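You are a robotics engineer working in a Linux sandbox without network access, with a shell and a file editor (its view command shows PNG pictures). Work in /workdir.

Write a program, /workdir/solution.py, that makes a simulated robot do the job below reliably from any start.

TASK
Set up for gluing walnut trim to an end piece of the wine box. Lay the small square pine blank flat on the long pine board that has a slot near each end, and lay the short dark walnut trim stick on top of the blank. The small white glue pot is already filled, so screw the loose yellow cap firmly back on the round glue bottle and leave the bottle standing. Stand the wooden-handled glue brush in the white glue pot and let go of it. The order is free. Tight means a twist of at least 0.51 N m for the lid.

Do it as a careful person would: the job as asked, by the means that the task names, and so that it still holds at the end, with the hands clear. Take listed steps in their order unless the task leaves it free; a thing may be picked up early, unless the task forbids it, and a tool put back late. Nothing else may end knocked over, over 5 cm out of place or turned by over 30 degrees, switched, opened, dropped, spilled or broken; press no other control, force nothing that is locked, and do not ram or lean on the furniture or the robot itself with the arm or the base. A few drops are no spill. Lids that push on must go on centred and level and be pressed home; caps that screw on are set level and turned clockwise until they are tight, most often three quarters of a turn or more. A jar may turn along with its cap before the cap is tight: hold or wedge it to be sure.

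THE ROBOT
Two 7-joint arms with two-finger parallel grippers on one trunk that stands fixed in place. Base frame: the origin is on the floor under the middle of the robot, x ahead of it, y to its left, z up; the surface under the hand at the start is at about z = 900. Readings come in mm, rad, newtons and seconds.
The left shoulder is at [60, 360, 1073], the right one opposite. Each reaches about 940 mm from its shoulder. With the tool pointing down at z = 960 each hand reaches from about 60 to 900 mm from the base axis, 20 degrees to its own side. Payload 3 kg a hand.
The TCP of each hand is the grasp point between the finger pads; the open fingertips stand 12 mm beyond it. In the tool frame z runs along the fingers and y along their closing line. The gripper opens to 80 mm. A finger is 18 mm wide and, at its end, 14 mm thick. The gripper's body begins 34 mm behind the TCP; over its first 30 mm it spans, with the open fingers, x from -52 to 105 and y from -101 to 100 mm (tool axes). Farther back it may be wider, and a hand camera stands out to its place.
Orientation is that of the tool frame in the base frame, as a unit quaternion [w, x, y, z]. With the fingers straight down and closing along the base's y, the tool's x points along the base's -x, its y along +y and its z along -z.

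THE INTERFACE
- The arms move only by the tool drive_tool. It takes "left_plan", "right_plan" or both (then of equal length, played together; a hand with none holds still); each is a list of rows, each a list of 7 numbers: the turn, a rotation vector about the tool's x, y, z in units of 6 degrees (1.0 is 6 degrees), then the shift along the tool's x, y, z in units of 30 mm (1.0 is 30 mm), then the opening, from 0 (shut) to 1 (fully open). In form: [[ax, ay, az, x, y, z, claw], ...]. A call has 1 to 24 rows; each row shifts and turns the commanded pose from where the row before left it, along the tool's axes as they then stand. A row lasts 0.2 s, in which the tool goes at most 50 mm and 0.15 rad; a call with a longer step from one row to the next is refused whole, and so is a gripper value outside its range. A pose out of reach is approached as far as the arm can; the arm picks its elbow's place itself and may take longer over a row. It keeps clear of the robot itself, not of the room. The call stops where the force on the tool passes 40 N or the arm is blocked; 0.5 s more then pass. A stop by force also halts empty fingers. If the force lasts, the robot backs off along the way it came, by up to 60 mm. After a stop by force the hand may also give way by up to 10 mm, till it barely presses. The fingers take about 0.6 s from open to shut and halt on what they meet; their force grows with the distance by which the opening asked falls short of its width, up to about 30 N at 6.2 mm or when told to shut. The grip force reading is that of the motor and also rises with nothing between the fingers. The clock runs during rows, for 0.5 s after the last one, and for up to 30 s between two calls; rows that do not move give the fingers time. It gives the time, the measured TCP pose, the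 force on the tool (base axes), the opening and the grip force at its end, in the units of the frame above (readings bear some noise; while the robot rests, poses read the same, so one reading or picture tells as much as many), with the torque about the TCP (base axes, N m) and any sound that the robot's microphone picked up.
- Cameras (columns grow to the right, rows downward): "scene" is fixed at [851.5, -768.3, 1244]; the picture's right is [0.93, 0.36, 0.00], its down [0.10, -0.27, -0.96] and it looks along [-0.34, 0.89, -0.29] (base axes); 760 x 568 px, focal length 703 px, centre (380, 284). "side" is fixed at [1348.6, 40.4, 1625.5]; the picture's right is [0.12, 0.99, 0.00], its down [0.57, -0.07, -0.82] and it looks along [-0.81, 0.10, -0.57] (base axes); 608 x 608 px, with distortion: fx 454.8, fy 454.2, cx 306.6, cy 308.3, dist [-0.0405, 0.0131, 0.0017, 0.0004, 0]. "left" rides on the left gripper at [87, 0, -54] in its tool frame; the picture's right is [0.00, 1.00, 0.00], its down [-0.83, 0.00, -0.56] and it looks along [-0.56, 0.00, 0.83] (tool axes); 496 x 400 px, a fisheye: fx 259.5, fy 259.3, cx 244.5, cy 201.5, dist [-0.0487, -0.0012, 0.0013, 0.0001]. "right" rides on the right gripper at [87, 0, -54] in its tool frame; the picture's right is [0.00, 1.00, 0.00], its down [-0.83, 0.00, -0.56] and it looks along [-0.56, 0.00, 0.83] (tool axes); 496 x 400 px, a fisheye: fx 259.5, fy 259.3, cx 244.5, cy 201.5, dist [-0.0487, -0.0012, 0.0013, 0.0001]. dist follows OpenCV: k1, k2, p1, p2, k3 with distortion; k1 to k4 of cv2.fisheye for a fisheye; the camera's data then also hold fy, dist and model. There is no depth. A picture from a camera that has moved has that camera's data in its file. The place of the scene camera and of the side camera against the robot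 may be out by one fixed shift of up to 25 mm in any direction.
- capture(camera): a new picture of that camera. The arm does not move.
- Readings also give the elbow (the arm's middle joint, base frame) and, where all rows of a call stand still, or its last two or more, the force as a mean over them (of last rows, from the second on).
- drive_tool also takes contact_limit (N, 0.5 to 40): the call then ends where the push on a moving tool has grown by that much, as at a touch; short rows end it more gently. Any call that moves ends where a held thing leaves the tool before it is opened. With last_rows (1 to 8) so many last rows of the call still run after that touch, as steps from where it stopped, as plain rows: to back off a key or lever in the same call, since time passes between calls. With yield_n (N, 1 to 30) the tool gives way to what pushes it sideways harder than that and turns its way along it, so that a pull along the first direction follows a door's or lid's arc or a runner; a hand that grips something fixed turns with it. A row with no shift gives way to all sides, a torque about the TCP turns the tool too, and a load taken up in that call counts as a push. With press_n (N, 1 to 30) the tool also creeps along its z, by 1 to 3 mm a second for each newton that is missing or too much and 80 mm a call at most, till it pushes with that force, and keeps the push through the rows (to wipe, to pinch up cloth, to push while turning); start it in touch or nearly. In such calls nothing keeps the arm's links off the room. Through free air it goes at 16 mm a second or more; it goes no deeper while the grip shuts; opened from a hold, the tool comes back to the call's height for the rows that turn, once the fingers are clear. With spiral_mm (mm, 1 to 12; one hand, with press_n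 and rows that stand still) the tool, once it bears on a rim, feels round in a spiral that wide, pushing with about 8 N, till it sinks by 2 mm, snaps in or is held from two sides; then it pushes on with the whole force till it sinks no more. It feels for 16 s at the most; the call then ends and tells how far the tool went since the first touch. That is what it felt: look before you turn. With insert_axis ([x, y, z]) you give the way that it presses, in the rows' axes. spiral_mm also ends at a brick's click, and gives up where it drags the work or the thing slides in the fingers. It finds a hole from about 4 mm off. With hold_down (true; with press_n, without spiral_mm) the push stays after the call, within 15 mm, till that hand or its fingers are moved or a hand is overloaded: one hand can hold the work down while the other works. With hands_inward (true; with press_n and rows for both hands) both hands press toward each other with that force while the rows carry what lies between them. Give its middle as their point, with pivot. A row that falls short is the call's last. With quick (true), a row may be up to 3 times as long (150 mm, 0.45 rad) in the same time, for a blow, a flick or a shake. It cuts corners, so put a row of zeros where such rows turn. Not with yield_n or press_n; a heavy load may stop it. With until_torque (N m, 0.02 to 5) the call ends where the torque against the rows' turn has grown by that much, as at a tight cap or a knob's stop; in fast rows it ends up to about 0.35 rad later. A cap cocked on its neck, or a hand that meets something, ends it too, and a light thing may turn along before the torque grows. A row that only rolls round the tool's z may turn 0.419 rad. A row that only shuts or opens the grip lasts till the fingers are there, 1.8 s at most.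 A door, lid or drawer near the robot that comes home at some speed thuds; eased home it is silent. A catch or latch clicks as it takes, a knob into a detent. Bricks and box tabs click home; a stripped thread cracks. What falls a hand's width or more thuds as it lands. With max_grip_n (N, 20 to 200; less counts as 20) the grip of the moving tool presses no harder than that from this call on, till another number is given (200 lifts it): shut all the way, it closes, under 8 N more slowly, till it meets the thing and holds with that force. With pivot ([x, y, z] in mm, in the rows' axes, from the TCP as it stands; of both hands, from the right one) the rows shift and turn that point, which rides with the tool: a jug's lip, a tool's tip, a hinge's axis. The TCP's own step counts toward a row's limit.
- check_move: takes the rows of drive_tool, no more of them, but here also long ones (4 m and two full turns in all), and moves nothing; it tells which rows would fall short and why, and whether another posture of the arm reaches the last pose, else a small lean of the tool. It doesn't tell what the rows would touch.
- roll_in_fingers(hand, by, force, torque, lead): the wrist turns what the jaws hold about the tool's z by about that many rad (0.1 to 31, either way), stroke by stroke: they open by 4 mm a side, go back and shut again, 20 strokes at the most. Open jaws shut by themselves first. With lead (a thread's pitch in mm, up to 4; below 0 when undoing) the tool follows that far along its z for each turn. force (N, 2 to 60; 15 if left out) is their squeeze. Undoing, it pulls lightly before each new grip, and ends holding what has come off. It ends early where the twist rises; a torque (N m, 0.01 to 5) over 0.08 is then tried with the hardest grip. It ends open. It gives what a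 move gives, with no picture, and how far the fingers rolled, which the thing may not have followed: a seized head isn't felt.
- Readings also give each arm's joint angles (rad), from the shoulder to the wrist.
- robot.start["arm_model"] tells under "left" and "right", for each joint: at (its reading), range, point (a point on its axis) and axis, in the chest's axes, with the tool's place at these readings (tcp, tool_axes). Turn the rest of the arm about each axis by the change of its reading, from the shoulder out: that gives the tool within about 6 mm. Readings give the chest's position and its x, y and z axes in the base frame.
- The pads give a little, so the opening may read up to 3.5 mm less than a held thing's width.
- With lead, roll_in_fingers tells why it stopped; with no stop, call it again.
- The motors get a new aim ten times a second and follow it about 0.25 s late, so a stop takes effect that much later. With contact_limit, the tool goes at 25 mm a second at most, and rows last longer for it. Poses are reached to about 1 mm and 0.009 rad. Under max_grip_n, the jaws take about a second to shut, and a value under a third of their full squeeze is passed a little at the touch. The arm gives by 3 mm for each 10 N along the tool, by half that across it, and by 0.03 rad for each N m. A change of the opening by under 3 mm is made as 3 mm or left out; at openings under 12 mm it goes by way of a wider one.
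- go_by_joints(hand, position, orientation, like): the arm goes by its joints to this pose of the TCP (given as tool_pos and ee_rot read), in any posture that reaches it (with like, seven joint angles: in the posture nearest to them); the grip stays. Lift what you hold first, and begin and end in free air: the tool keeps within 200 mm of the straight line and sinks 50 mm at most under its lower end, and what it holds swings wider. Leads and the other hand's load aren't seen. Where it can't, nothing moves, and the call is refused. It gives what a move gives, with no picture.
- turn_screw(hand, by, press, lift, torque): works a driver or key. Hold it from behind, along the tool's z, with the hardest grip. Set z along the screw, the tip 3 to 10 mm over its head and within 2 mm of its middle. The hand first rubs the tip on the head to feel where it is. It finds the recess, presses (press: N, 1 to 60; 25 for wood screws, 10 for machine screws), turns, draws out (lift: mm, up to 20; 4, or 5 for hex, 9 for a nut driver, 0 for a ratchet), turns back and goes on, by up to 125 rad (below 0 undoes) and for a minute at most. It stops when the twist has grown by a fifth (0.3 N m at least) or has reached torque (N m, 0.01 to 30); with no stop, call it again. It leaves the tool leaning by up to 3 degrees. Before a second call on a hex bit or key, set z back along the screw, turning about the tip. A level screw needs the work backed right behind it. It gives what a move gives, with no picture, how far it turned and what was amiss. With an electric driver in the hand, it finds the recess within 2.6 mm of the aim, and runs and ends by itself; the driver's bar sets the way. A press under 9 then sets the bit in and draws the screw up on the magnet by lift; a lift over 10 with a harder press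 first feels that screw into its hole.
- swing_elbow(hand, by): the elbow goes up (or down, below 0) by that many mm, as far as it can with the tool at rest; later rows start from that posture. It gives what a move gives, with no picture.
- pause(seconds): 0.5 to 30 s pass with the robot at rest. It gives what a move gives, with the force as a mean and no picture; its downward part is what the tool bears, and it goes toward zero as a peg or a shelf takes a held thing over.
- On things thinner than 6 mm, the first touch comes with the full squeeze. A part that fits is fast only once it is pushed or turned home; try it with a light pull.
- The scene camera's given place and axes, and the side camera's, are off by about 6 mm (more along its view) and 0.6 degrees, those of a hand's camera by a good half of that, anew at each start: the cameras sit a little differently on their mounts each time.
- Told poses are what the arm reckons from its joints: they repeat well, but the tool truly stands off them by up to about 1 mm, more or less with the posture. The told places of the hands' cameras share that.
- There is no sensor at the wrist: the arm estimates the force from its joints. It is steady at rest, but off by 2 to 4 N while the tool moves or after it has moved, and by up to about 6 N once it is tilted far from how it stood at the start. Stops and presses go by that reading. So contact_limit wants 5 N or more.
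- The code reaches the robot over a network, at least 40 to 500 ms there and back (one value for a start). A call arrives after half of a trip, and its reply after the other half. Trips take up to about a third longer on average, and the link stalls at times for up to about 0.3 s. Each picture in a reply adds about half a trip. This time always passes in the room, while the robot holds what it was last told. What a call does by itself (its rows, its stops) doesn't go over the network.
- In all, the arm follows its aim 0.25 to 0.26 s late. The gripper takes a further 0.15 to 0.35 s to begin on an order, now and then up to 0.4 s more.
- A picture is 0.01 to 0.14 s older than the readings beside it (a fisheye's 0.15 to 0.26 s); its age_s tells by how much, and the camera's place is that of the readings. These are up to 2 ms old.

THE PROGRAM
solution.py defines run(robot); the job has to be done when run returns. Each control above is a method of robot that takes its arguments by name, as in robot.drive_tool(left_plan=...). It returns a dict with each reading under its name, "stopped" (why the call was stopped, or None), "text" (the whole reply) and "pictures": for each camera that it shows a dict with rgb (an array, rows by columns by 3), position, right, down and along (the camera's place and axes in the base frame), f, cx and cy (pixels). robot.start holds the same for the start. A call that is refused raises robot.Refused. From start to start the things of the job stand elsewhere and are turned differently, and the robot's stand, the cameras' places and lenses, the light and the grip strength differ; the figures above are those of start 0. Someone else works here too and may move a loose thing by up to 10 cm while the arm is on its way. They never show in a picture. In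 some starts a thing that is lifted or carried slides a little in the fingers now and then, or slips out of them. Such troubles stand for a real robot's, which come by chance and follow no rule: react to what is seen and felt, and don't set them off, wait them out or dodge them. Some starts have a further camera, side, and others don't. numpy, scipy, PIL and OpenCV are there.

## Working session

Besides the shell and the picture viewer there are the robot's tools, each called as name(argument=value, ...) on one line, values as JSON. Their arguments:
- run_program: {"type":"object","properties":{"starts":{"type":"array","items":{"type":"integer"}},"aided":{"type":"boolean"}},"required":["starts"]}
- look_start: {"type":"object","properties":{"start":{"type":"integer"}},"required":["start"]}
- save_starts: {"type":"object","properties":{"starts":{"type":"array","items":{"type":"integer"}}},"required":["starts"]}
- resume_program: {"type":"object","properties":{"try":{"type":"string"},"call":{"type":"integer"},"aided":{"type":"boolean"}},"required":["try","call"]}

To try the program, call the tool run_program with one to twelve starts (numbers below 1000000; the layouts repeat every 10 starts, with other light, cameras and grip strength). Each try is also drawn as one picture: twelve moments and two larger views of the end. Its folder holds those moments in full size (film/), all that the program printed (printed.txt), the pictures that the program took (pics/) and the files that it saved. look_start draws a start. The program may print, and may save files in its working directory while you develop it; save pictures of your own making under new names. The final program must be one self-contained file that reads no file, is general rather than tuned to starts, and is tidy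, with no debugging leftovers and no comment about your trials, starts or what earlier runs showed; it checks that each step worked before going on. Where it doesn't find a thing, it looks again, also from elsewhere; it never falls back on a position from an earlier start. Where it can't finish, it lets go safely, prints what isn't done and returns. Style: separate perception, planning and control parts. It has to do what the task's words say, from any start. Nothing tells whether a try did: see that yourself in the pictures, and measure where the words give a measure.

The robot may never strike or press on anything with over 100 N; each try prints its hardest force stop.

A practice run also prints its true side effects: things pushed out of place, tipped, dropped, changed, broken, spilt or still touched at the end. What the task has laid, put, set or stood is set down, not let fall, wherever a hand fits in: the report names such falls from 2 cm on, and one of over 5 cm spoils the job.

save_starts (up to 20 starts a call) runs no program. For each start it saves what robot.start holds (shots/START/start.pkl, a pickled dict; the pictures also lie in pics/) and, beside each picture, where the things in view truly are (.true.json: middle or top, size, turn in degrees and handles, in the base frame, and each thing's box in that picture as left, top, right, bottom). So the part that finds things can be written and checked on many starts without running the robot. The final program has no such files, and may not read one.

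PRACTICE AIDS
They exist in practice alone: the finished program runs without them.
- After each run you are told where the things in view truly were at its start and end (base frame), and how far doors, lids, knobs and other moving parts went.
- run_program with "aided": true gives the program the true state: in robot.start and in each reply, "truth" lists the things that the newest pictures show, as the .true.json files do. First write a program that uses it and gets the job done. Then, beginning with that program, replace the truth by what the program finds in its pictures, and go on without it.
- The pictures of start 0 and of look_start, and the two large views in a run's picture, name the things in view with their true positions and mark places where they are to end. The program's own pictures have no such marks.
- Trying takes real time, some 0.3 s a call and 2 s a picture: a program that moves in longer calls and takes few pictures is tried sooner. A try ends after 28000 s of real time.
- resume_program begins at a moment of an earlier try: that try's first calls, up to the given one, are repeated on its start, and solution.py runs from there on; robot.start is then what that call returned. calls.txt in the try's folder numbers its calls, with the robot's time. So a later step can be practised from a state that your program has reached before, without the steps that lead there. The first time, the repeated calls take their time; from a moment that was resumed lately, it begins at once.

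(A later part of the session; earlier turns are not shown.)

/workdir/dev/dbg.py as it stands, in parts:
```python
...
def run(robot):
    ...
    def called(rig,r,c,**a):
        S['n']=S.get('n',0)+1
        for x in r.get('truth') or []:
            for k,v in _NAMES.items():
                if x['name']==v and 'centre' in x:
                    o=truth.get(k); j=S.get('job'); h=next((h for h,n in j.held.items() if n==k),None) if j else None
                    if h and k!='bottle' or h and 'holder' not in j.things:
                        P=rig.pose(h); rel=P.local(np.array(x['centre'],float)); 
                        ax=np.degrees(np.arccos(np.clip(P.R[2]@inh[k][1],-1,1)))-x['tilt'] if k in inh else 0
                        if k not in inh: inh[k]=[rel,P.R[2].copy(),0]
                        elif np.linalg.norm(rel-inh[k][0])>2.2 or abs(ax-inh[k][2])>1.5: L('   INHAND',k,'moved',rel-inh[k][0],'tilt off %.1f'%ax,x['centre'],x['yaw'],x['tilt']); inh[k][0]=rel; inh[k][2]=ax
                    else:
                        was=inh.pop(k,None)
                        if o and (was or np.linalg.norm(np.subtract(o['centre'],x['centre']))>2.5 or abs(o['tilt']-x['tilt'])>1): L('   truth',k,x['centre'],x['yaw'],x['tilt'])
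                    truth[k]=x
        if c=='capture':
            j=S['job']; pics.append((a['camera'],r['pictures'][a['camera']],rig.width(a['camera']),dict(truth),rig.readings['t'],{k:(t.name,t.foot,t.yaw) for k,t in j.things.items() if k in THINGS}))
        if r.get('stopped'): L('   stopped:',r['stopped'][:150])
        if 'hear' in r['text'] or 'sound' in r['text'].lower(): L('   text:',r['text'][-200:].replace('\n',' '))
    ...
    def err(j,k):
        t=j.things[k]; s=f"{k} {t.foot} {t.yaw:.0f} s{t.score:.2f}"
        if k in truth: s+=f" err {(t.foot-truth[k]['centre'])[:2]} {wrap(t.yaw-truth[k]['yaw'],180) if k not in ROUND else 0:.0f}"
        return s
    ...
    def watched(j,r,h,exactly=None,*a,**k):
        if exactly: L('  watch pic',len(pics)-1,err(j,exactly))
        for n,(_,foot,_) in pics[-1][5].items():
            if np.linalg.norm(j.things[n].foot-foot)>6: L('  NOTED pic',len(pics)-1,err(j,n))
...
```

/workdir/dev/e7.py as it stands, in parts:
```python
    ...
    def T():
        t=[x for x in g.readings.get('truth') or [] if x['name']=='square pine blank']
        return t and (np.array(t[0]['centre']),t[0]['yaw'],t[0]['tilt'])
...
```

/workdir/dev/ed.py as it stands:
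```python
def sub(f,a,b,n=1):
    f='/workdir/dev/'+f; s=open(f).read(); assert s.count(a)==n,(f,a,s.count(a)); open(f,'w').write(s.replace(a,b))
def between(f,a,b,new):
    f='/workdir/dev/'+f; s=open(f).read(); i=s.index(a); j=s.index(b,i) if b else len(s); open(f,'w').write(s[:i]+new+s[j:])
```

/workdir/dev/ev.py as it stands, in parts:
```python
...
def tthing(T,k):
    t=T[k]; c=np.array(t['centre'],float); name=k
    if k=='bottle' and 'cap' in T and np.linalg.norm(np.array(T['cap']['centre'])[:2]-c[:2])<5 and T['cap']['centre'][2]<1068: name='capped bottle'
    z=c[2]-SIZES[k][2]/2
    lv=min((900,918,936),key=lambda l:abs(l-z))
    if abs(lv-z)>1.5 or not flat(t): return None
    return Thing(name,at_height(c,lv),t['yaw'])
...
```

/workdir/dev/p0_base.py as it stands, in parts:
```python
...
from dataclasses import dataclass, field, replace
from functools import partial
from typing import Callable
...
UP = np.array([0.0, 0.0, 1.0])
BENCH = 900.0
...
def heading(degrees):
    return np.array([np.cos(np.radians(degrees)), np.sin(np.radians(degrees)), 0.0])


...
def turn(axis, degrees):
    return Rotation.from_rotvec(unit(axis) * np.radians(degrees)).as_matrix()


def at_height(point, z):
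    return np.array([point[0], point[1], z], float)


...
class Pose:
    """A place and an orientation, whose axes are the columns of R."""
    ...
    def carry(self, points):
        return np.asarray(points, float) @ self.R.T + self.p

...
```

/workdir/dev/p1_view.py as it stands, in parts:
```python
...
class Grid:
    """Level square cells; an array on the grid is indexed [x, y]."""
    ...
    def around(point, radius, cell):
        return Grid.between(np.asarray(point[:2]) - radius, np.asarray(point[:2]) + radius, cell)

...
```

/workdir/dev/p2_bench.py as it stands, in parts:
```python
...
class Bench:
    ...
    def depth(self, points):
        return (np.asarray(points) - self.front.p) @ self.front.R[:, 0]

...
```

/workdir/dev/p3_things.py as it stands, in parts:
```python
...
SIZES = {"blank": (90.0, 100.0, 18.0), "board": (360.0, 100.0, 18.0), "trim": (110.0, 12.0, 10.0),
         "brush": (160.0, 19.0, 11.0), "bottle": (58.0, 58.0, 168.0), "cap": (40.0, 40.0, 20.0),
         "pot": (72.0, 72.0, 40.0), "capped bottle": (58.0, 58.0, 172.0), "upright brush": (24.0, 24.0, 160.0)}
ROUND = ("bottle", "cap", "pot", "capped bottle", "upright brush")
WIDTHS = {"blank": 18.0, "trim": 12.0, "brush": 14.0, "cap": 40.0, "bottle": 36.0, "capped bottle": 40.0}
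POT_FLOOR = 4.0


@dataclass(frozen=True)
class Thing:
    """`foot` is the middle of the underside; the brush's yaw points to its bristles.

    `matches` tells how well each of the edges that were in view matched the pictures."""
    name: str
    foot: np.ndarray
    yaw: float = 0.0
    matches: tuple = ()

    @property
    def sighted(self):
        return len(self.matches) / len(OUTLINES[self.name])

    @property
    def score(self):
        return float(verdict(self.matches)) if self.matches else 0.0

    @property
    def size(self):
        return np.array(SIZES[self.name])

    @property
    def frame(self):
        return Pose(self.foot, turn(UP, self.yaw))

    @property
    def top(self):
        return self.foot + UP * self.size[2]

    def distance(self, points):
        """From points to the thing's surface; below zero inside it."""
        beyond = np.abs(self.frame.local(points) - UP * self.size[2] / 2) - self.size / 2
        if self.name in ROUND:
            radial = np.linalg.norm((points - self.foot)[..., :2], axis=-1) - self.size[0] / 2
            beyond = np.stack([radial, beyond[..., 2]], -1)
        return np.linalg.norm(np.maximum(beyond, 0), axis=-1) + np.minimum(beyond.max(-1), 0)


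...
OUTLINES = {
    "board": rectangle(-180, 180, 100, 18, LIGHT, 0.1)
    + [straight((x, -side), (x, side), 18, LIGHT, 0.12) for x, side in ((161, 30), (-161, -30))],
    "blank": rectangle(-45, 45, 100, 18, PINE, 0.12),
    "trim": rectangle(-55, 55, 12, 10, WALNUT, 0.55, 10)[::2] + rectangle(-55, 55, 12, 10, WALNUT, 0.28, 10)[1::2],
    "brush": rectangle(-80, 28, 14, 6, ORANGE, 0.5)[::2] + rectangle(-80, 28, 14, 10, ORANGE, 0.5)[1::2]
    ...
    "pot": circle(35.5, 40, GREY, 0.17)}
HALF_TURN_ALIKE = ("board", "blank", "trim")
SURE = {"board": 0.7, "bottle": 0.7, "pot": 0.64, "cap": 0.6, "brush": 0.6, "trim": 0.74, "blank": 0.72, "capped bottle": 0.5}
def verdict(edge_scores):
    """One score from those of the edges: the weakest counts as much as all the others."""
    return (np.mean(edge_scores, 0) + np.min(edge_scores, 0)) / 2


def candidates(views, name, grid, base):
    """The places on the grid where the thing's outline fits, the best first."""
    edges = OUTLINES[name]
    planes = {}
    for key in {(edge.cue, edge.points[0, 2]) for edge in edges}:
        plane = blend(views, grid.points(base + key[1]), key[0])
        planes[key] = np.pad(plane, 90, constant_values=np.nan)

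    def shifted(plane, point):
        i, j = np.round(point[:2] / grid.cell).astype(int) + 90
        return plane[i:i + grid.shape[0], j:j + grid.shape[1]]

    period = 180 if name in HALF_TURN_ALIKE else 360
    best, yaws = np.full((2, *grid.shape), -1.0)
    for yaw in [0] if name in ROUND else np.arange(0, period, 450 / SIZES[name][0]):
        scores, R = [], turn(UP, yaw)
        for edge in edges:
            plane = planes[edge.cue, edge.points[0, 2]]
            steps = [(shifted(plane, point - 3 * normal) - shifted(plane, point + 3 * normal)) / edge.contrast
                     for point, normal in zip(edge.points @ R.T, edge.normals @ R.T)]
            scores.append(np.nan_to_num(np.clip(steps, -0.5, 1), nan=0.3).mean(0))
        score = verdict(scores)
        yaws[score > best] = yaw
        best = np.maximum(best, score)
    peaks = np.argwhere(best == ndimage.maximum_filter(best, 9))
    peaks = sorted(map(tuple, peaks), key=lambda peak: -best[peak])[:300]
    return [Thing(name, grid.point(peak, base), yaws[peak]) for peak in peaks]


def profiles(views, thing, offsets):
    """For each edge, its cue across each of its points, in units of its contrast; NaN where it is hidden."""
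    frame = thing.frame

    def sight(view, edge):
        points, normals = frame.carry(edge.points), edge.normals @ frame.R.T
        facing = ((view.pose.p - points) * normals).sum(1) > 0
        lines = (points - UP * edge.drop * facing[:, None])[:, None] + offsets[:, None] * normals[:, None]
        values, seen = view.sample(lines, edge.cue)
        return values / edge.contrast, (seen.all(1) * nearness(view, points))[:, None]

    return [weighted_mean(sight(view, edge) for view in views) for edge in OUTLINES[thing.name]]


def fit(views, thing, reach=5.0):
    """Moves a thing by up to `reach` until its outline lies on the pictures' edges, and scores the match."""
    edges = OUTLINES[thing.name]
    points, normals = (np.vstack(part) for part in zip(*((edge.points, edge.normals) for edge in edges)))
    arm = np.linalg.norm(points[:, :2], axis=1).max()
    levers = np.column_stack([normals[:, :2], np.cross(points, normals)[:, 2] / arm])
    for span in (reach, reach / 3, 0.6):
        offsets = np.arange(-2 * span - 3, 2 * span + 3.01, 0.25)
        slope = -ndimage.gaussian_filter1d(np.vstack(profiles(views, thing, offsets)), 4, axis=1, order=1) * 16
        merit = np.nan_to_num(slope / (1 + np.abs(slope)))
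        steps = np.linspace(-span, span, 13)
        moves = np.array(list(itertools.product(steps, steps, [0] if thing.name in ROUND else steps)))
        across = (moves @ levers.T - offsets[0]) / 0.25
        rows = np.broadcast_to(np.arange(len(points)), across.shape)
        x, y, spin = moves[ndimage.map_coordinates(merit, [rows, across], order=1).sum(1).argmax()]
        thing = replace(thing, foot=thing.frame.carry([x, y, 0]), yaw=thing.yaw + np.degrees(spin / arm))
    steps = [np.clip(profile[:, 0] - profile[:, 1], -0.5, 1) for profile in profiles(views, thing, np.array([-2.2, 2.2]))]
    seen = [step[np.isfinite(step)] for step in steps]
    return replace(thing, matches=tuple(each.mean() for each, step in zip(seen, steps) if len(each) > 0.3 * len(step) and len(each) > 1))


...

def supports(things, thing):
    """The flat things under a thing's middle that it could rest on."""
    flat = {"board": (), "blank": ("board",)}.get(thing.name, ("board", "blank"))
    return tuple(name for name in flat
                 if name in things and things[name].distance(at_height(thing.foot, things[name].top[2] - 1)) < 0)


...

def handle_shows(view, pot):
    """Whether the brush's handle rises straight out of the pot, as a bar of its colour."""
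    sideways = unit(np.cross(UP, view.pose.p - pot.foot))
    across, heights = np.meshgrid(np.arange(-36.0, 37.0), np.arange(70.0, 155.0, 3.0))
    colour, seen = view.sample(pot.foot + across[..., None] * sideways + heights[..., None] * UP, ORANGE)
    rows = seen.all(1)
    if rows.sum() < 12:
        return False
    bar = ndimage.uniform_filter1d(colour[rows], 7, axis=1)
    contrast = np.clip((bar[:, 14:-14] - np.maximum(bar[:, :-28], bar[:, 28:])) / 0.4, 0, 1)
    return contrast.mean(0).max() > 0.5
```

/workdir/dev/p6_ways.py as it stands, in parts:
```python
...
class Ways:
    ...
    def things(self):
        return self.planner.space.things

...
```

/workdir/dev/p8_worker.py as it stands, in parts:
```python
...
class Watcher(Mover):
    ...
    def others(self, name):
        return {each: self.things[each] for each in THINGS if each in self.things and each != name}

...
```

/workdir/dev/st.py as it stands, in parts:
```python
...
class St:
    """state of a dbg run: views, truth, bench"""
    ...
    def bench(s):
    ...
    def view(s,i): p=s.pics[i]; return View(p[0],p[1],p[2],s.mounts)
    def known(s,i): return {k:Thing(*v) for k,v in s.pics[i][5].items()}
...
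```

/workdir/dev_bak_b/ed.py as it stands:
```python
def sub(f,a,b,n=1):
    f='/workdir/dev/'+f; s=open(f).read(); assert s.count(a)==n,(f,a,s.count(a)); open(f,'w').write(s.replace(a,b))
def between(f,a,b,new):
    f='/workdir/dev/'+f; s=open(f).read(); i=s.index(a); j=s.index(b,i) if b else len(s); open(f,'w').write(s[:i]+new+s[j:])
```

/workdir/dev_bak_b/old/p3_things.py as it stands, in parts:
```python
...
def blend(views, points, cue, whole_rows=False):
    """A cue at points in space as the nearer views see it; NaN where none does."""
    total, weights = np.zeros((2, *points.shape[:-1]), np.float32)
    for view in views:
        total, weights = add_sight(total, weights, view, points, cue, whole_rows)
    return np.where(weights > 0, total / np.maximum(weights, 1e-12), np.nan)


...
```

```bash
cd /workdir/runs; ls 024_start40 | head; cat 024_start40/printed.txt | head -20; grep -n "INHAND\|TROUBLE\|stopped\|text:" 023_start30/log.txt 023_start32/log.txt 024_start42/log.txt 024_start48/log.txt 024_start40/log.txt | cut -c1-210 | head -70
```

```text
calls.txt
film
film.png
log.txt
pics
printed.txt
solution.py
state.pkl
While laying the blank on the board: the way on is blocked.
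While standing the brush in the pot: the brush is not to be seen.
While standing the brush in the pot: the brush is not to be seen.
While standing the brush in the pot: the brush is not to be seen.
While standing the brush in the pot: the brush is not to be seen.
Stopped: the brush is not to be seen.
Not done: standing the brush in the pot.
023_start30/log.txt:30: 437.4    stopped: stopped in row 16 (left hand): the torque grew by the amount asked; the commanded pose is now the measured one
023_start30/log.txt:48: 570.5 !! TROUBLE in lay_blank no way to the blank was found pic 42 call 283
023_start30/log.txt:67: 691.7 !! TROUBLE in watch the blank is not where it was pic 53 call 340
023_start30/log.txt:77: 768.0 !! TROUBLE in watch the blank is not where it was pic 61 call 384
023_start30/log.txt:87: 839.1 !! TROUBLE in watch the blank is not where it was pic 69 call 426
023_start30/log.txt:96: 882.5    INHAND brush moved [-1.8 -1.1  1.7] tilt off 0.1 [651.0, 523.0, 1042.0] 160.0 80
023_start30/log.txt:98: 885.1 !! TROUBLE in watch the pot is not where it was pic 73 call 453
023_start30/log.txt:100: 896.0    INHAND brush moved [ 1.5  1.3 -1.7] tilt off 0.1 [499.0, 424.0, 967.0] 88.0 0
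023_start30/log.txt:114: 971.8    INHAND brush moved [15.  33.2 74.9] tilt off 11.1 [544.0, 417.0, 905.0] 104.0 0
023_start30/log.txt:115: 971.8    stopped: stopped in row 5 (left hand): the held thing left the tool; the commanded pose is now the measured one
023_start30/log.txt:116: 971.8 !! TROUBLE in go the left hand was stopped: stopped in row 5 (left hand): the held thing left the tool; the commanded pose is now the measured one pic 82 call 505
023_start30/log.txt:125:1027.0 !! TROUBLE in stand_brush there is no room to work pic 88 call 539
023_start30/log.txt:133:1104.6 !! TROUBLE in stand_brush there is no room to work pic 94 call 568
023_start30/log.txt:151:1307.1 !! TROUBLE in watch the blank is not where it was pic 114 call 666
023_start30/log.txt:161:1379.2 !! TROUBLE in watch the blank is not where it was pic 122 call 708
023_start30/log.txt:177:1478.1    INHAND blank moved [-0.5 -1.8  1.2] tilt off 3.1 [784.0, -37.0, 953.0] -33.0 39
023_start30/log.txt:203:1587.8 !! TROUBLE in stand_brush there is no room to work pic 141 call 829
023_start30/log.txt:211:1677.5 !! TROUBLE in stand_brush there is no room to work pic 147 call 863
023_start30/log.txt:219:1753.0 !! TROUBLE in stand_brush there is no room to work pic 153 call 890
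023_start30/log.txt:227:1830.5 !! TROUBLE in stand_brush there is no room to work pic 159 call 919
023_start32/log.txt:15: 287.0 !! TROUBLE in watch the bottle is not where it was pic 28 call 147
023_start32/log.txt:30: 354.4    INHAND bottle moved [-1.9 -1.8  4.8] tilt off -0.5 [586.0, 235.0, 1026.0] -135.0 1
023_start32/log.txt:32: 361.1    stopped: stopped in row 3 (left hand): the force on the tool passed its limit at 43 N (the readings are from after the stop); the commanded pose is now the mea
023_start32/log.txt:33: 361.1 !! TROUBLE in go the left hand was stopped: stopped in row 3 (left hand): the force on the tool passed its limit at 43 N (the readings are from after the stop); the commanded pose 
023_start32/log.txt:35: 373.3    INHAND bottle moved [-0.3  0.4  5.5] tilt off 0.2 [123.0, 583.0, 1021.0] -135.0 0
023_start32/log.txt:36: 375.7    stopped: stopped in row 1 (left hand): the force on the tool passed its limit at 40 N (the readings are from after the stop); the commanded pose is now the mea
023_start32/log.txt:37: 375.7 !! TROUBLE in let_go the left hand was stopped: stopped in row 1 (left hand): the force on the tool passed its limit at 40 N (the readings are from after the stop); the commanded p
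023_start32/log.txt:57: 483.4 !! TROUBLE in call go_by_joints was refused: it found no way there; nothing moved pic 48 call 261
023_start32/log.txt:74: 540.8 !! TROUBLE in lay_blank there is no room to work pic 55 call 300
024_start42/log.txt:19: 301.1    stopped: stopped in row 3 (left hand): the held thing left the tool; the commanded pose is now the measured one
024_start42/log.txt:20: 301.1 !! TROUBLE in go the left hand was stopped: stopped in row 3 (left hand): the held thing left the tool; the commanded pose is now the measured one pic 30 call 154
024_start42/log.txt:36: 381.7    INHAND bottle moved [-0.7  0.3  6.4] tilt off 0.3 [339.0, 402.0, 1026.0] -135.0 0
024_start42/log.txt:38: 393.9    INHAND bottle moved [-0.4  0.7 -3.5] tilt off 0.4 [555.0, 220.0, 984.0] -135.0 0
024_start42/log.txt:39: 393.9 !! TROUBLE in go the left hand fell short by 3 mm and 1 degrees pic 40 call 211
024_start42/log.txt:41: 408.4    INHAND bottle moved [ 1.7 -1.5 -0.6] tilt off 0.3 [126.0, 583.0, 984.0] -135.0 0
024_start42/log.txt:58: 498.4    INHAND bottle moved [-2.5  0.1 -1.5] tilt off 0.5 [555.0, 221.0, 984.0] -135.0 0
024_start42/log.txt:80: 612.9    stopped: stopped in row 16 (left hand): the torque grew by the amount asked; the commanded pose is now the measured one
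024_start42/log.txt:86: 674.1    stopped: stopped in row 3 (left hand): the torque grew by the amount asked; the commanded pose is now the measured one
024_start42/log.txt:101: 772.6    stopped: stopped in row 3 (left hand): the held thing left the tool; the commanded pose is now the measured one
024_start42/log.txt:102: 772.6 !! TROUBLE in go the left hand was stopped: stopped in row 3 (left hand): the held thing left the tool; the commanded pose is now the measured one pic 62 call 443
024_start42/log.txt:123: 838.0    INHAND bottle moved [1.9 1.9 0.4] tilt off 0.2 [123.0, 582.0, 984.0] -133.0 0
024_start48/log.txt:29: 431.6    stopped: stopped in row 18 (left hand): the torque grew by the amount asked; the commanded pose is now the measured one
024_start48/log.txt:35: 491.2    stopped: stopped in row 3 (left hand): the torque grew by the amount asked; the commanded pose is now the measured one
024_start48/log.txt:52: 627.6 !! TROUBLE in watch the blank is not where it was pic 41 call 335
024_start48/log.txt:68: 732.3 !! TROUBLE in watch the blank is not where it was pic 50 call 387
024_start48/log.txt:93: 881.8 !! TROUBLE in lay_blank the way on is blocked pic 62 call 461
024_start48/log.txt:95: 888.3    INHAND blank moved [-0.9  0.3  7. ] tilt off 0.2 [579.0, -226.0, 969.0] 87.0 45
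024_start48/log.txt:118:1034.6    INHAND blank moved [-13.5  -2.6  74.2] tilt off -131.8 [624.0, -208.0, 921.0] 76.0 177
024_start48/log.txt:120:1034.6    stopped: stopped in row 10 (right hand): the held thing left the tool; the commanded pose is now the measured one
024_start48/log.txt:121:1034.6 !! TROUBLE in go the right hand was stopped: stopped in row 10 (right hand): the held thing left the tool; the commanded pose is now the measured one pic 73 call 540
024_start48/log.txt:123:1036.2    INHAND blank moved [0.6 3.2 5. ] tilt off -127.8 [625.0, -209.0, 915.0] 75.0 173
024_start48/log.txt:132:1076.9    INHAND brush moved [-0.6 -0.3  2.2] tilt off -1.8 [517.0, 207.0, 955.0] -54.0 17
024_start48/log.txt:154:1281.7 !! TROUBLE in lay_blank there is no room to work pic 95 call 699
024_start40/log.txt:27: 355.9    stopped: stopped in row 8 (left hand): it sank and bears again, or is held from two sides; the commanded pose is now the measured one
024_start40/log.txt:33: 389.7    stopped: stopped in row 17 (left hand): the torque grew by the amount asked; the commanded pose is now the measured one
024_start40/log.txt:54: 546.7 !! TROUBLE in lay_blank the way on is blocked pic 44 call 316
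024_start40/log.txt:70: 631.9    INHAND blank moved [1.  1.7 0.4] tilt off 1.8 [783.0, -36.0, 954.0] -34.0 40
024_start40/log.txt:105: 778.5    INHAND brush moved [ 1.6  1.5 -0.3] tilt off 0.2 [748.0, 517.0, 986.0] -68.0 90
024_start40/log.txt:108: 793.7    INHAND brush moved [ 1.4 -1.  -4.2] tilt off -2.9 [744.0, 520.0, 984.0] -41.0 93
024_start40/log.txt:109: 795.5    INHAND brush moved [  3.2  -0.3 -12.4] tilt off -12.9 [734.0, 528.0, 983.0] -40.0 103
024_start40/log.txt:118:1015.0 !! TROUBLE in inspect the brush is not to be seen pic 100 call 640
024_start40/log.txt:123:1225.3 !! TROUBLE in inspect the brush is not to be seen pic 130 call 774
024_start40/log.txt:128:1437.4 !! TROUBLE in inspect the brush is not to be seen pic 160 call 905
024_start40/log.txt:133:1647.8 !! TROUBLE in inspect the brush is not to be seen pic 190 call 1038
024_start40/log.txt:144:1903.0 !! TROUBLE in inspect the brush is not to be seen pic 227 call 1208
```

```bash
cd /workdir/dev; cat > /tmp/e.py <<'EOF'
import sys; sys.path.insert(0,'/workdir/dev')
from ed import *
sub('p0_base.py','from functools import partial','from functools import cache, cached_property, partial')
f='p3_things.py'
between(f,'POT_FLOOR = 4.0','    def distance(self, points):','''POT_FLOOR = 4.0
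BASES = {"blank": ("board",), "trim": ("board", "blank"), "cap": ("board", "blank"), "brush": ("board", "blank", "pot")}
LEVEL = (0.0, 0.0)
STICK_TILTS = [(0.0, float(sign * pitch)) for sign in (1, -1) for pitch in range(5, 30, 3)]
TILTS = {"trim": STICK_TILTS, "brush": STICK_TILTS,
         "blank": [tuple(heading(way)[:2] * slope) for way in range(0, 360, 30) for slope in (6, 10, 14, 19)]}


@dataclass(frozen=True)
class Thing:
    """`foot` is the middle of the underside; the brush's yaw points to its bristles; `tilt` is about its own x and y.

    `matches` tells how well each of the edges that were in view matched the pictures."""
    name: str
    foot: np.ndarray
    yaw: float = 0.0
    tilt: tuple = LEVEL
    matches: tuple = ()

    @property
    def sighted(self):
        return len(self.matches) / len(OUTLINES[self.name])

    @property
    def score(self):
        return float(verdict(self.matches)) if self.matches else 0.0

    @property
    def level(self):
        return self.tilt == LEVEL

    @property
    def size(self):
        return np.array(SIZES[self.name])

    @cached_property
    def frame(self):
        return Pose(self.foot, turn(UP, self.yaw) @ Rotation.from_rotvec(np.radians([*self.tilt, 0])).as_matrix())

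    @property
    def top(self):
        return self.frame.carry(UP * self.size[2])

    def underside(self, inset=0.0):
        """Points all over the underside, keeping `inset` from its border."""
        halves = self.size[:2] / 2 - inset
        points = np.dstack(np.meshgrid(*(np.linspace(-half, half, int(half / 2.5) + 2) for half in halves), 0)).reshape(-1, 3)
        return self.frame.carry(points[np.linalg.norm(points, axis=1) <= halves[0]] if self.name in ROUND else points)

''')
between(f,'def candidates(','def profiles(','''def candidates(plane, name, grid, base, tilt):
    """The places on the grid where the thing's outline fits, the best first; `plane(cue, z)` is a padded picture."""
    height = base - Thing(name, np.zeros(3), 0.0, tilt).underside()[:, 2].min()

    def read(cue, point):
        i, j = np.round(point[:2] / grid.cell).astype(int) + PADDING
        return plane(cue, 2 * round(point[2] / 2))[i:i + grid.shape[0], j:j + grid.shape[1]]

    period = 180 if name in HALF_TURN_ALIKE else 360
    best, yaws = np.full((2, *grid.shape), -1.0)
    for yaw in [0] if name in ROUND else np.arange(0, period, 450 / SIZES[name][0]):
        scores, frame = [], Thing(name, UP * height, yaw, tilt).frame
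        for edge in OUTLINES[name]:
            steps = [(read(edge.cue, point - 3 * normal) - read(edge.cue, point + 3 * normal)) / edge.contrast
                     for point, normal in zip(frame.carry(edge.points), edge.normals @ frame.R.T)]
            scores.append(np.nan_to_num(np.clip(steps, -0.5, 1), nan=0.3).mean(0))
        score = verdict(scores)
        yaws[score > best] = yaw
        best = np.maximum(best, score)
    peaks = np.argwhere(best == ndimage.maximum_filter(best, 9))
    peaks = sorted(map(tuple, peaks), key=lambda peak: -best[peak])[:300 if tilt == LEVEL else 20]
    return [Thing(name, grid.point(peak, height), yaws[peak], tilt, (best[peak],)) for peak in peaks]


''')
sub(f,'HALF_TURN_ALIKE = (','PADDING = 90\nHALF_TURN_ALIKE = (')
between(f,'def supports(','def handle_shows(','''def refuted(thing, below):
    return thing.sighted > 0.3 and np.mean(thing.matches) < below


def supports(things, thing):
    """The level things under a thing's middle that it could rest on."""
    return tuple(name for name in BASES.get(thing.name, ()) if name in things and things[name].level
                 and things[name].distance(at_height(thing.foot, things[name].top[2] - 1)) < 0)


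def contacts(things, thing):
    """The things that a thing rests on or leans against."""
    return tuple(name for name, each in things.items() if each.distance(thing.underside()).min() < (1.5 if thing.level else 6))


def plausible(thing, others, bench):
    """Whether the thing would rest on something there, without being inside another."""
    def gap(points):
        return min((each.distance(points).min() for each in others.values()), default=np.inf)

    if bench.depth(thing.foot) < 0 or gap(thing.underside(5) + UP * 5) < 0:
        return False
    if thing.level:
        return abs(max([BENCH] + [others[name].top[2] for name in supports(others, thing)]) - thing.foot[2]) < 2
    underside = thing.underside()
    return abs(gap(underside[underside[:, 2] > thing.foot[2] - 1])) < 3


def merit(thing):
    return thing.score * (thing.sighted > 0.65) - 0.05 * (not thing.level)


def search(views, name, grid, others, bench, tilts=(LEVEL,)):
    """The best match for a thing anywhere on the grid, on the bench or on the other things."""
    @cache
    def plane(cue, z):
        return np.pad(blend(views, grid.points(z), cue), PADDING, constant_values=np.nan)

    bases = [others[each] for each in BASES.get(name, ()) if each in others and others[each].level]
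    guesses = []
    for base, tilt in itertools.product({BENCH} | {each.top[2] for each in bases}, tilts):
        if tilt == LEVEL or base < BENCH + (20 if name == "trim" else 1):
            guesses += itertools.islice((guess for guess in candidates(plane, name, grid, base, tilt) if plausible(guess, others, bench)), 6)
    found = [fit(views, guess) for guess in sorted(guesses, key=lambda guess: -guess.score)[:20]]
    return max(found, key=merit, default=Thing(name, np.zeros(3)))


''')
sub(f,'        merit = np.nan_to_num(slope','        sharpness = np.nan_to_num(slope')
sub(f,'map_coordinates(merit, [rows','map_coordinates(sharpness, [rows')
sub('dbg.py','(t.name,t.foot,t.yaw)','(t.name,t.foot,t.yaw,t.tilt)')
sub('dbg.py','for n,(_,foot,_) in','for n,(_,foot,*_) in')
sub('dbg.py','''s=f"{k} {t.foot} {t.yaw:.0f} s{t.score:.2f}"''','''s=f"{k} {t.foot} {t.yaw:.0f} s{t.score:.2f}"+('' if t.level else f' tilt {np.array(t.tilt)}')''')
EOF
python3 /tmp/e.py; cat > /tmp/t.py <<'EOF'
import sys; sys.path.insert(0,'/workdir/dev')
from ev import *
for run,name,rng in (('024_start40','brush',range(64,76)),('024_start48','blank',range(73,80))):
    s=St(run)
    for i in rng: print(i,np.round(s.pics[i][1]['position']),s.pics[i][2],s.pics[i][3][name]['centre'],s.pics[i][3][name]['yaw'],s.pics[i][3][name]['tilt'])
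EOF
OMP_NUM_THREADS=1 python3 /tmp/t.py; sed -n 105,118p /workdir/runs/024_start40/log.txt | cut -c1-200;  sed -n 118,130p /workdir/runs/024_start48/log.txt | cut -c1-200
```

```text
64 [ 502.  438. 1227.] 79.6 [499.0, 424.0, 905.0] 88.0 0
65 [ 500.  437. 1056.] 79.6 [499.0, 424.0, 905.0] 88.0 0
66 [ 503.  444. 1011.] 36.3 [499.0, 424.0, 905.0] 88.0 0
67 [ 587.  542. 1035.] 13.0 [641.0, 496.0, 999.0] 140.0 45
68 [ 763.  560. 1268.] 80.1 [692.0, 559.0, 933.0] -42.0 160
69 [ 619.  486. 1268.] 80.1 [692.0, 559.0, 933.0] -42.0 160
70 [ 780.  482. 1269.] 80.1 [692.0, 559.0, 933.0] -42.0 160
71 [ 763.  560. 1228.] 80.1 [692.0, 559.0, 933.0] -42.0 160
72 [ 619.  487. 1228.] 80.1 [692.0, 559.0, 933.0] -42.0 160
73 [ 781.  482. 1228.] 80.1 [692.0, 559.0, 933.0] -42.0 160
74 [ 738.  606. 1339.] 80.1 [692.0, 559.0, 933.0] -42.0 160
75 [ 568.  507. 1339.] 80.1 [692.0, 559.0, 933.0] -42.0 160
73 [ 258.  -94. 1020.] 79.9 [444.0, -54.0, 909.0] 75.0 0
74 [ 360.   83. 1213.] 79.9 [625.0, -209.0, 915.0] 75.0 173
75 [ 360.   84. 1041.] 79.9 [625.0, -209.0, 915.0] 75.0 173
76 [362.  85. 996.] 35.5 [625.0, -209.0, 915.0] 75.0 173
77 [ 607.  249. 1139.] 13.2 [625.0, -209.0, 915.0] 75.0 173
78 [ 660.  335. 1268.] 79.9 [625.0, -209.0, 915.0] 75.0 173
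79 [ 438.  269. 1268.] 79.9 [625.0, -209.0, 915.0] 75.0 173
 778.5    INHAND brush moved [ 1.6  1.5 -0.3] tilt off 0.2 [748.0, 517.0, 986.0] -68.0 90
 787.6   touch 1.9 gap [1.92, 0.27]
 790.8   ease p=[ 741.5  523.  1036.9] w=13.0 F=[-0.7, -2.3, -2.3] {'name': 'glue brush', 'centre': [748.0, 517.0, 985.0], 'size': [160.0, 19.0, 11.0], 'yaw': -94.0, 'tilt': 90, 'foot_top_z': [905.0, 
 793.7    INHAND brush moved [ 1.4 -1.  -4.2] tilt off -2.9 [744.0, 520.0, 984.0] -41.0 93
 795.5    INHAND brush moved [  3.2  -0.3 -12.4] tilt off -12.9 [734.0, 528.0, 983.0] -40.0 103
 795.5   eased {'name': 'glue brush', 'centre': [734.0, 528.0, 983.0], 'size': [160.0, 19.0, 11.0], 'yaw': -40.0, 'tilt': 103, 'foot_top_z': [904.0, 1063.0]}
 797.9    truth brush [734.0, 528.0, 983.0] -40.0 103
 800.0    truth brush [702.0, 549.0, 938.0] -40.0 158
 800.0   at away p=[ 696.2  560.1 1044.4] w=44.0 F=[0.0, -2.0, -1.4]
 801.3    truth brush [692.0, 559.0, 933.0] -42.0 160
 804.5 == check_brush [] call 497 pic 68 real 790
 822.8 == inspect ['brush', 'pot'] call 511 pic 71 real 803
 841.6 == sweep [] call 524 pic 74 real 818
1015.0 !! TROUBLE in inspect the brush is not to be seen pic 100 call 640
1034.6    INHAND blank moved [-13.5  -2.6  74.2] tilt off -131.8 [624.0, -208.0, 921.0] 76.0 177
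1034.6    truth trim [610.0, -287.0, 905.0] 115.0 0
1034.6    stopped: stopped in row 10 (right hand): the held thing left the tool; the commanded pose is now the measured one
1034.6 !! TROUBLE in go the right hand was stopped: stopped in row 10 (right hand): the held thing left the tool; the commanded pose is now the measured one pic 73 call 540
1034.6 == let_go [] call 540 pic 74 real 1029
1036.2    INHAND blank moved [0.6 3.2 5. ] tilt off -127.8 [625.0, -209.0, 915.0] 75.0 173
1040.4    truth blank [625.0, -209.0, 915.0] 75.0 173
1045.4 == stand_brush [] call 547 pic 74 real 1033
1058.8   begin left c1.2 standing (0, 0, 36.0, -50) 240
1062.9   at hover p=[445.3 103.  988.3] w=79.9 F=[1.4, 0.8, 0.0]
1064.2   watch pic 75 brush [495.6 113.9 900. ] 13 s1.00 err [1.6 0.9] -0
1067.6   at above p=[446.7 102.3 943.5] w=35.5 F=[0.4, -1.4, 1.2]
1072.0   at grip p=[446.7 102.6 913.7] w=35.5 F=[1.6, 0.1, 2.6]
```

```bash
cd /workdir/dev; grep -n "inspect\|sweep" /workdir/runs/024_start48/log.txt | tail -8; cat > /tmp/t.py <<'EOF'
import sys; sys.path.insert(0,'/workdir/dev')
from ev import *
def test(run,name,idx,at=None):
    s=St(run); V=[s.view(i) for i in idx]; K=s.known(idx[0]); T=s.pics[idx[-1]][3]
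    O={k:t for k,t in K.items() if k!=name}
    if name=='blank': O['trim']=tthing(T,'trim')
    g=Grid.around(K[name].foot if at is None else at,200,2.5)
    for tilts in ((LEVEL,),TILTS[name]):
        t0=time.time(); t=search(V,name,g,O,s.bench,tilts)
        print(run,name,(t.foot+t.top)/2,round(t.yaw),np.array(t.tilt),round(t.score,2),np.round(t.matches,2).tolist(),'truth',T[name]['centre'],T[name]['yaw'],T[name]['tilt'],'%.0fs'%(time.time()-t0),flush=True)
test('024_start40','brush',[71,72,73],[748,517]); test('024_start40','brush',[68,69,70],[748,517]); 
s=St('024_start48'); idx=[i for i in range(80,len(s.pics)) if np.linalg.norm(np.array(s.pics[i][1]['position'][:2])-[625,-209])<230]; print(idx)
test('024_start48','blank',idx[:3],[600,-200])
EOF
OMP_NUM_THREADS=1 python3 /tmp/t.py
```

```text
98: 905.5 == inspect ['board'] call 473 pic 63 real 935
100: 923.2 == inspect ['blank'] call 485 pic 66 real 945
143:1147.2 == inspect ['bottle'] call 616 pic 81 real 1108
146:1207.8 == inspect ['board'] call 652 pic 87 real 1138
148:1234.1 == inspect ['pot'] call 668 pic 90 real 1155
150:1259.9 == inspect ['trim', 'blank'] call 685 pic 93 real 1169
157:1313.8 == inspect ['board'] call 701 pic 96 real 2314
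159:1334.3 == inspect ['blank'] call 713 pic 99 real 2324
024_start40 brush [841.1 374.2 905.5] -1 [0. 0.] 0.29 [0.82, 0.12, 0.55, 0.47, 0.09, 0.92] truth [692.0, 559.0, 933.0] -42.0 160 3s
024_start40 brush [694.6 558.7 932.8] 318 [  0. -20.] 1.0 [1.0, 1.0, 1.0, 1.0, 1.0, 1.0] truth [692.0, 559.0, 933.0] -42.0 160 9s
024_start40 brush [840.4 375.2 905.5] 0 [0. 0.] 0.26 [0.82, 0.05, 0.55, 0.48, 0.05, 0.9] truth [692.0, 559.0, 933.0] -42.0 160 2s
024_start40 brush [694.5 558.9 932.1] 318 [  0. -20.] 1.0 [1.0, 1.0, 1.0, 1.0, 1.0, 1.0] truth [692.0, 559.0, 933.0] -42.0 160 9s
[82, 83, 87, 88, 93, 94, 95, 96, 97, 100, 101]
024_start48 blank [468.2 -10.1 909. ] -2 [0. 0.] 0.58 [0.89, 0.45, 0.52, 1.0] truth [625.0, -209.0, 915.0] 75.0 173 1s
024_start48 blank [ 624.5 -208.8  915.5] 74 [3.  5.2] 1.0 [1.0, 1.0, 1.0, 1.0] truth [625.0, -209.0, 915.0] 75.0 173 8s
```

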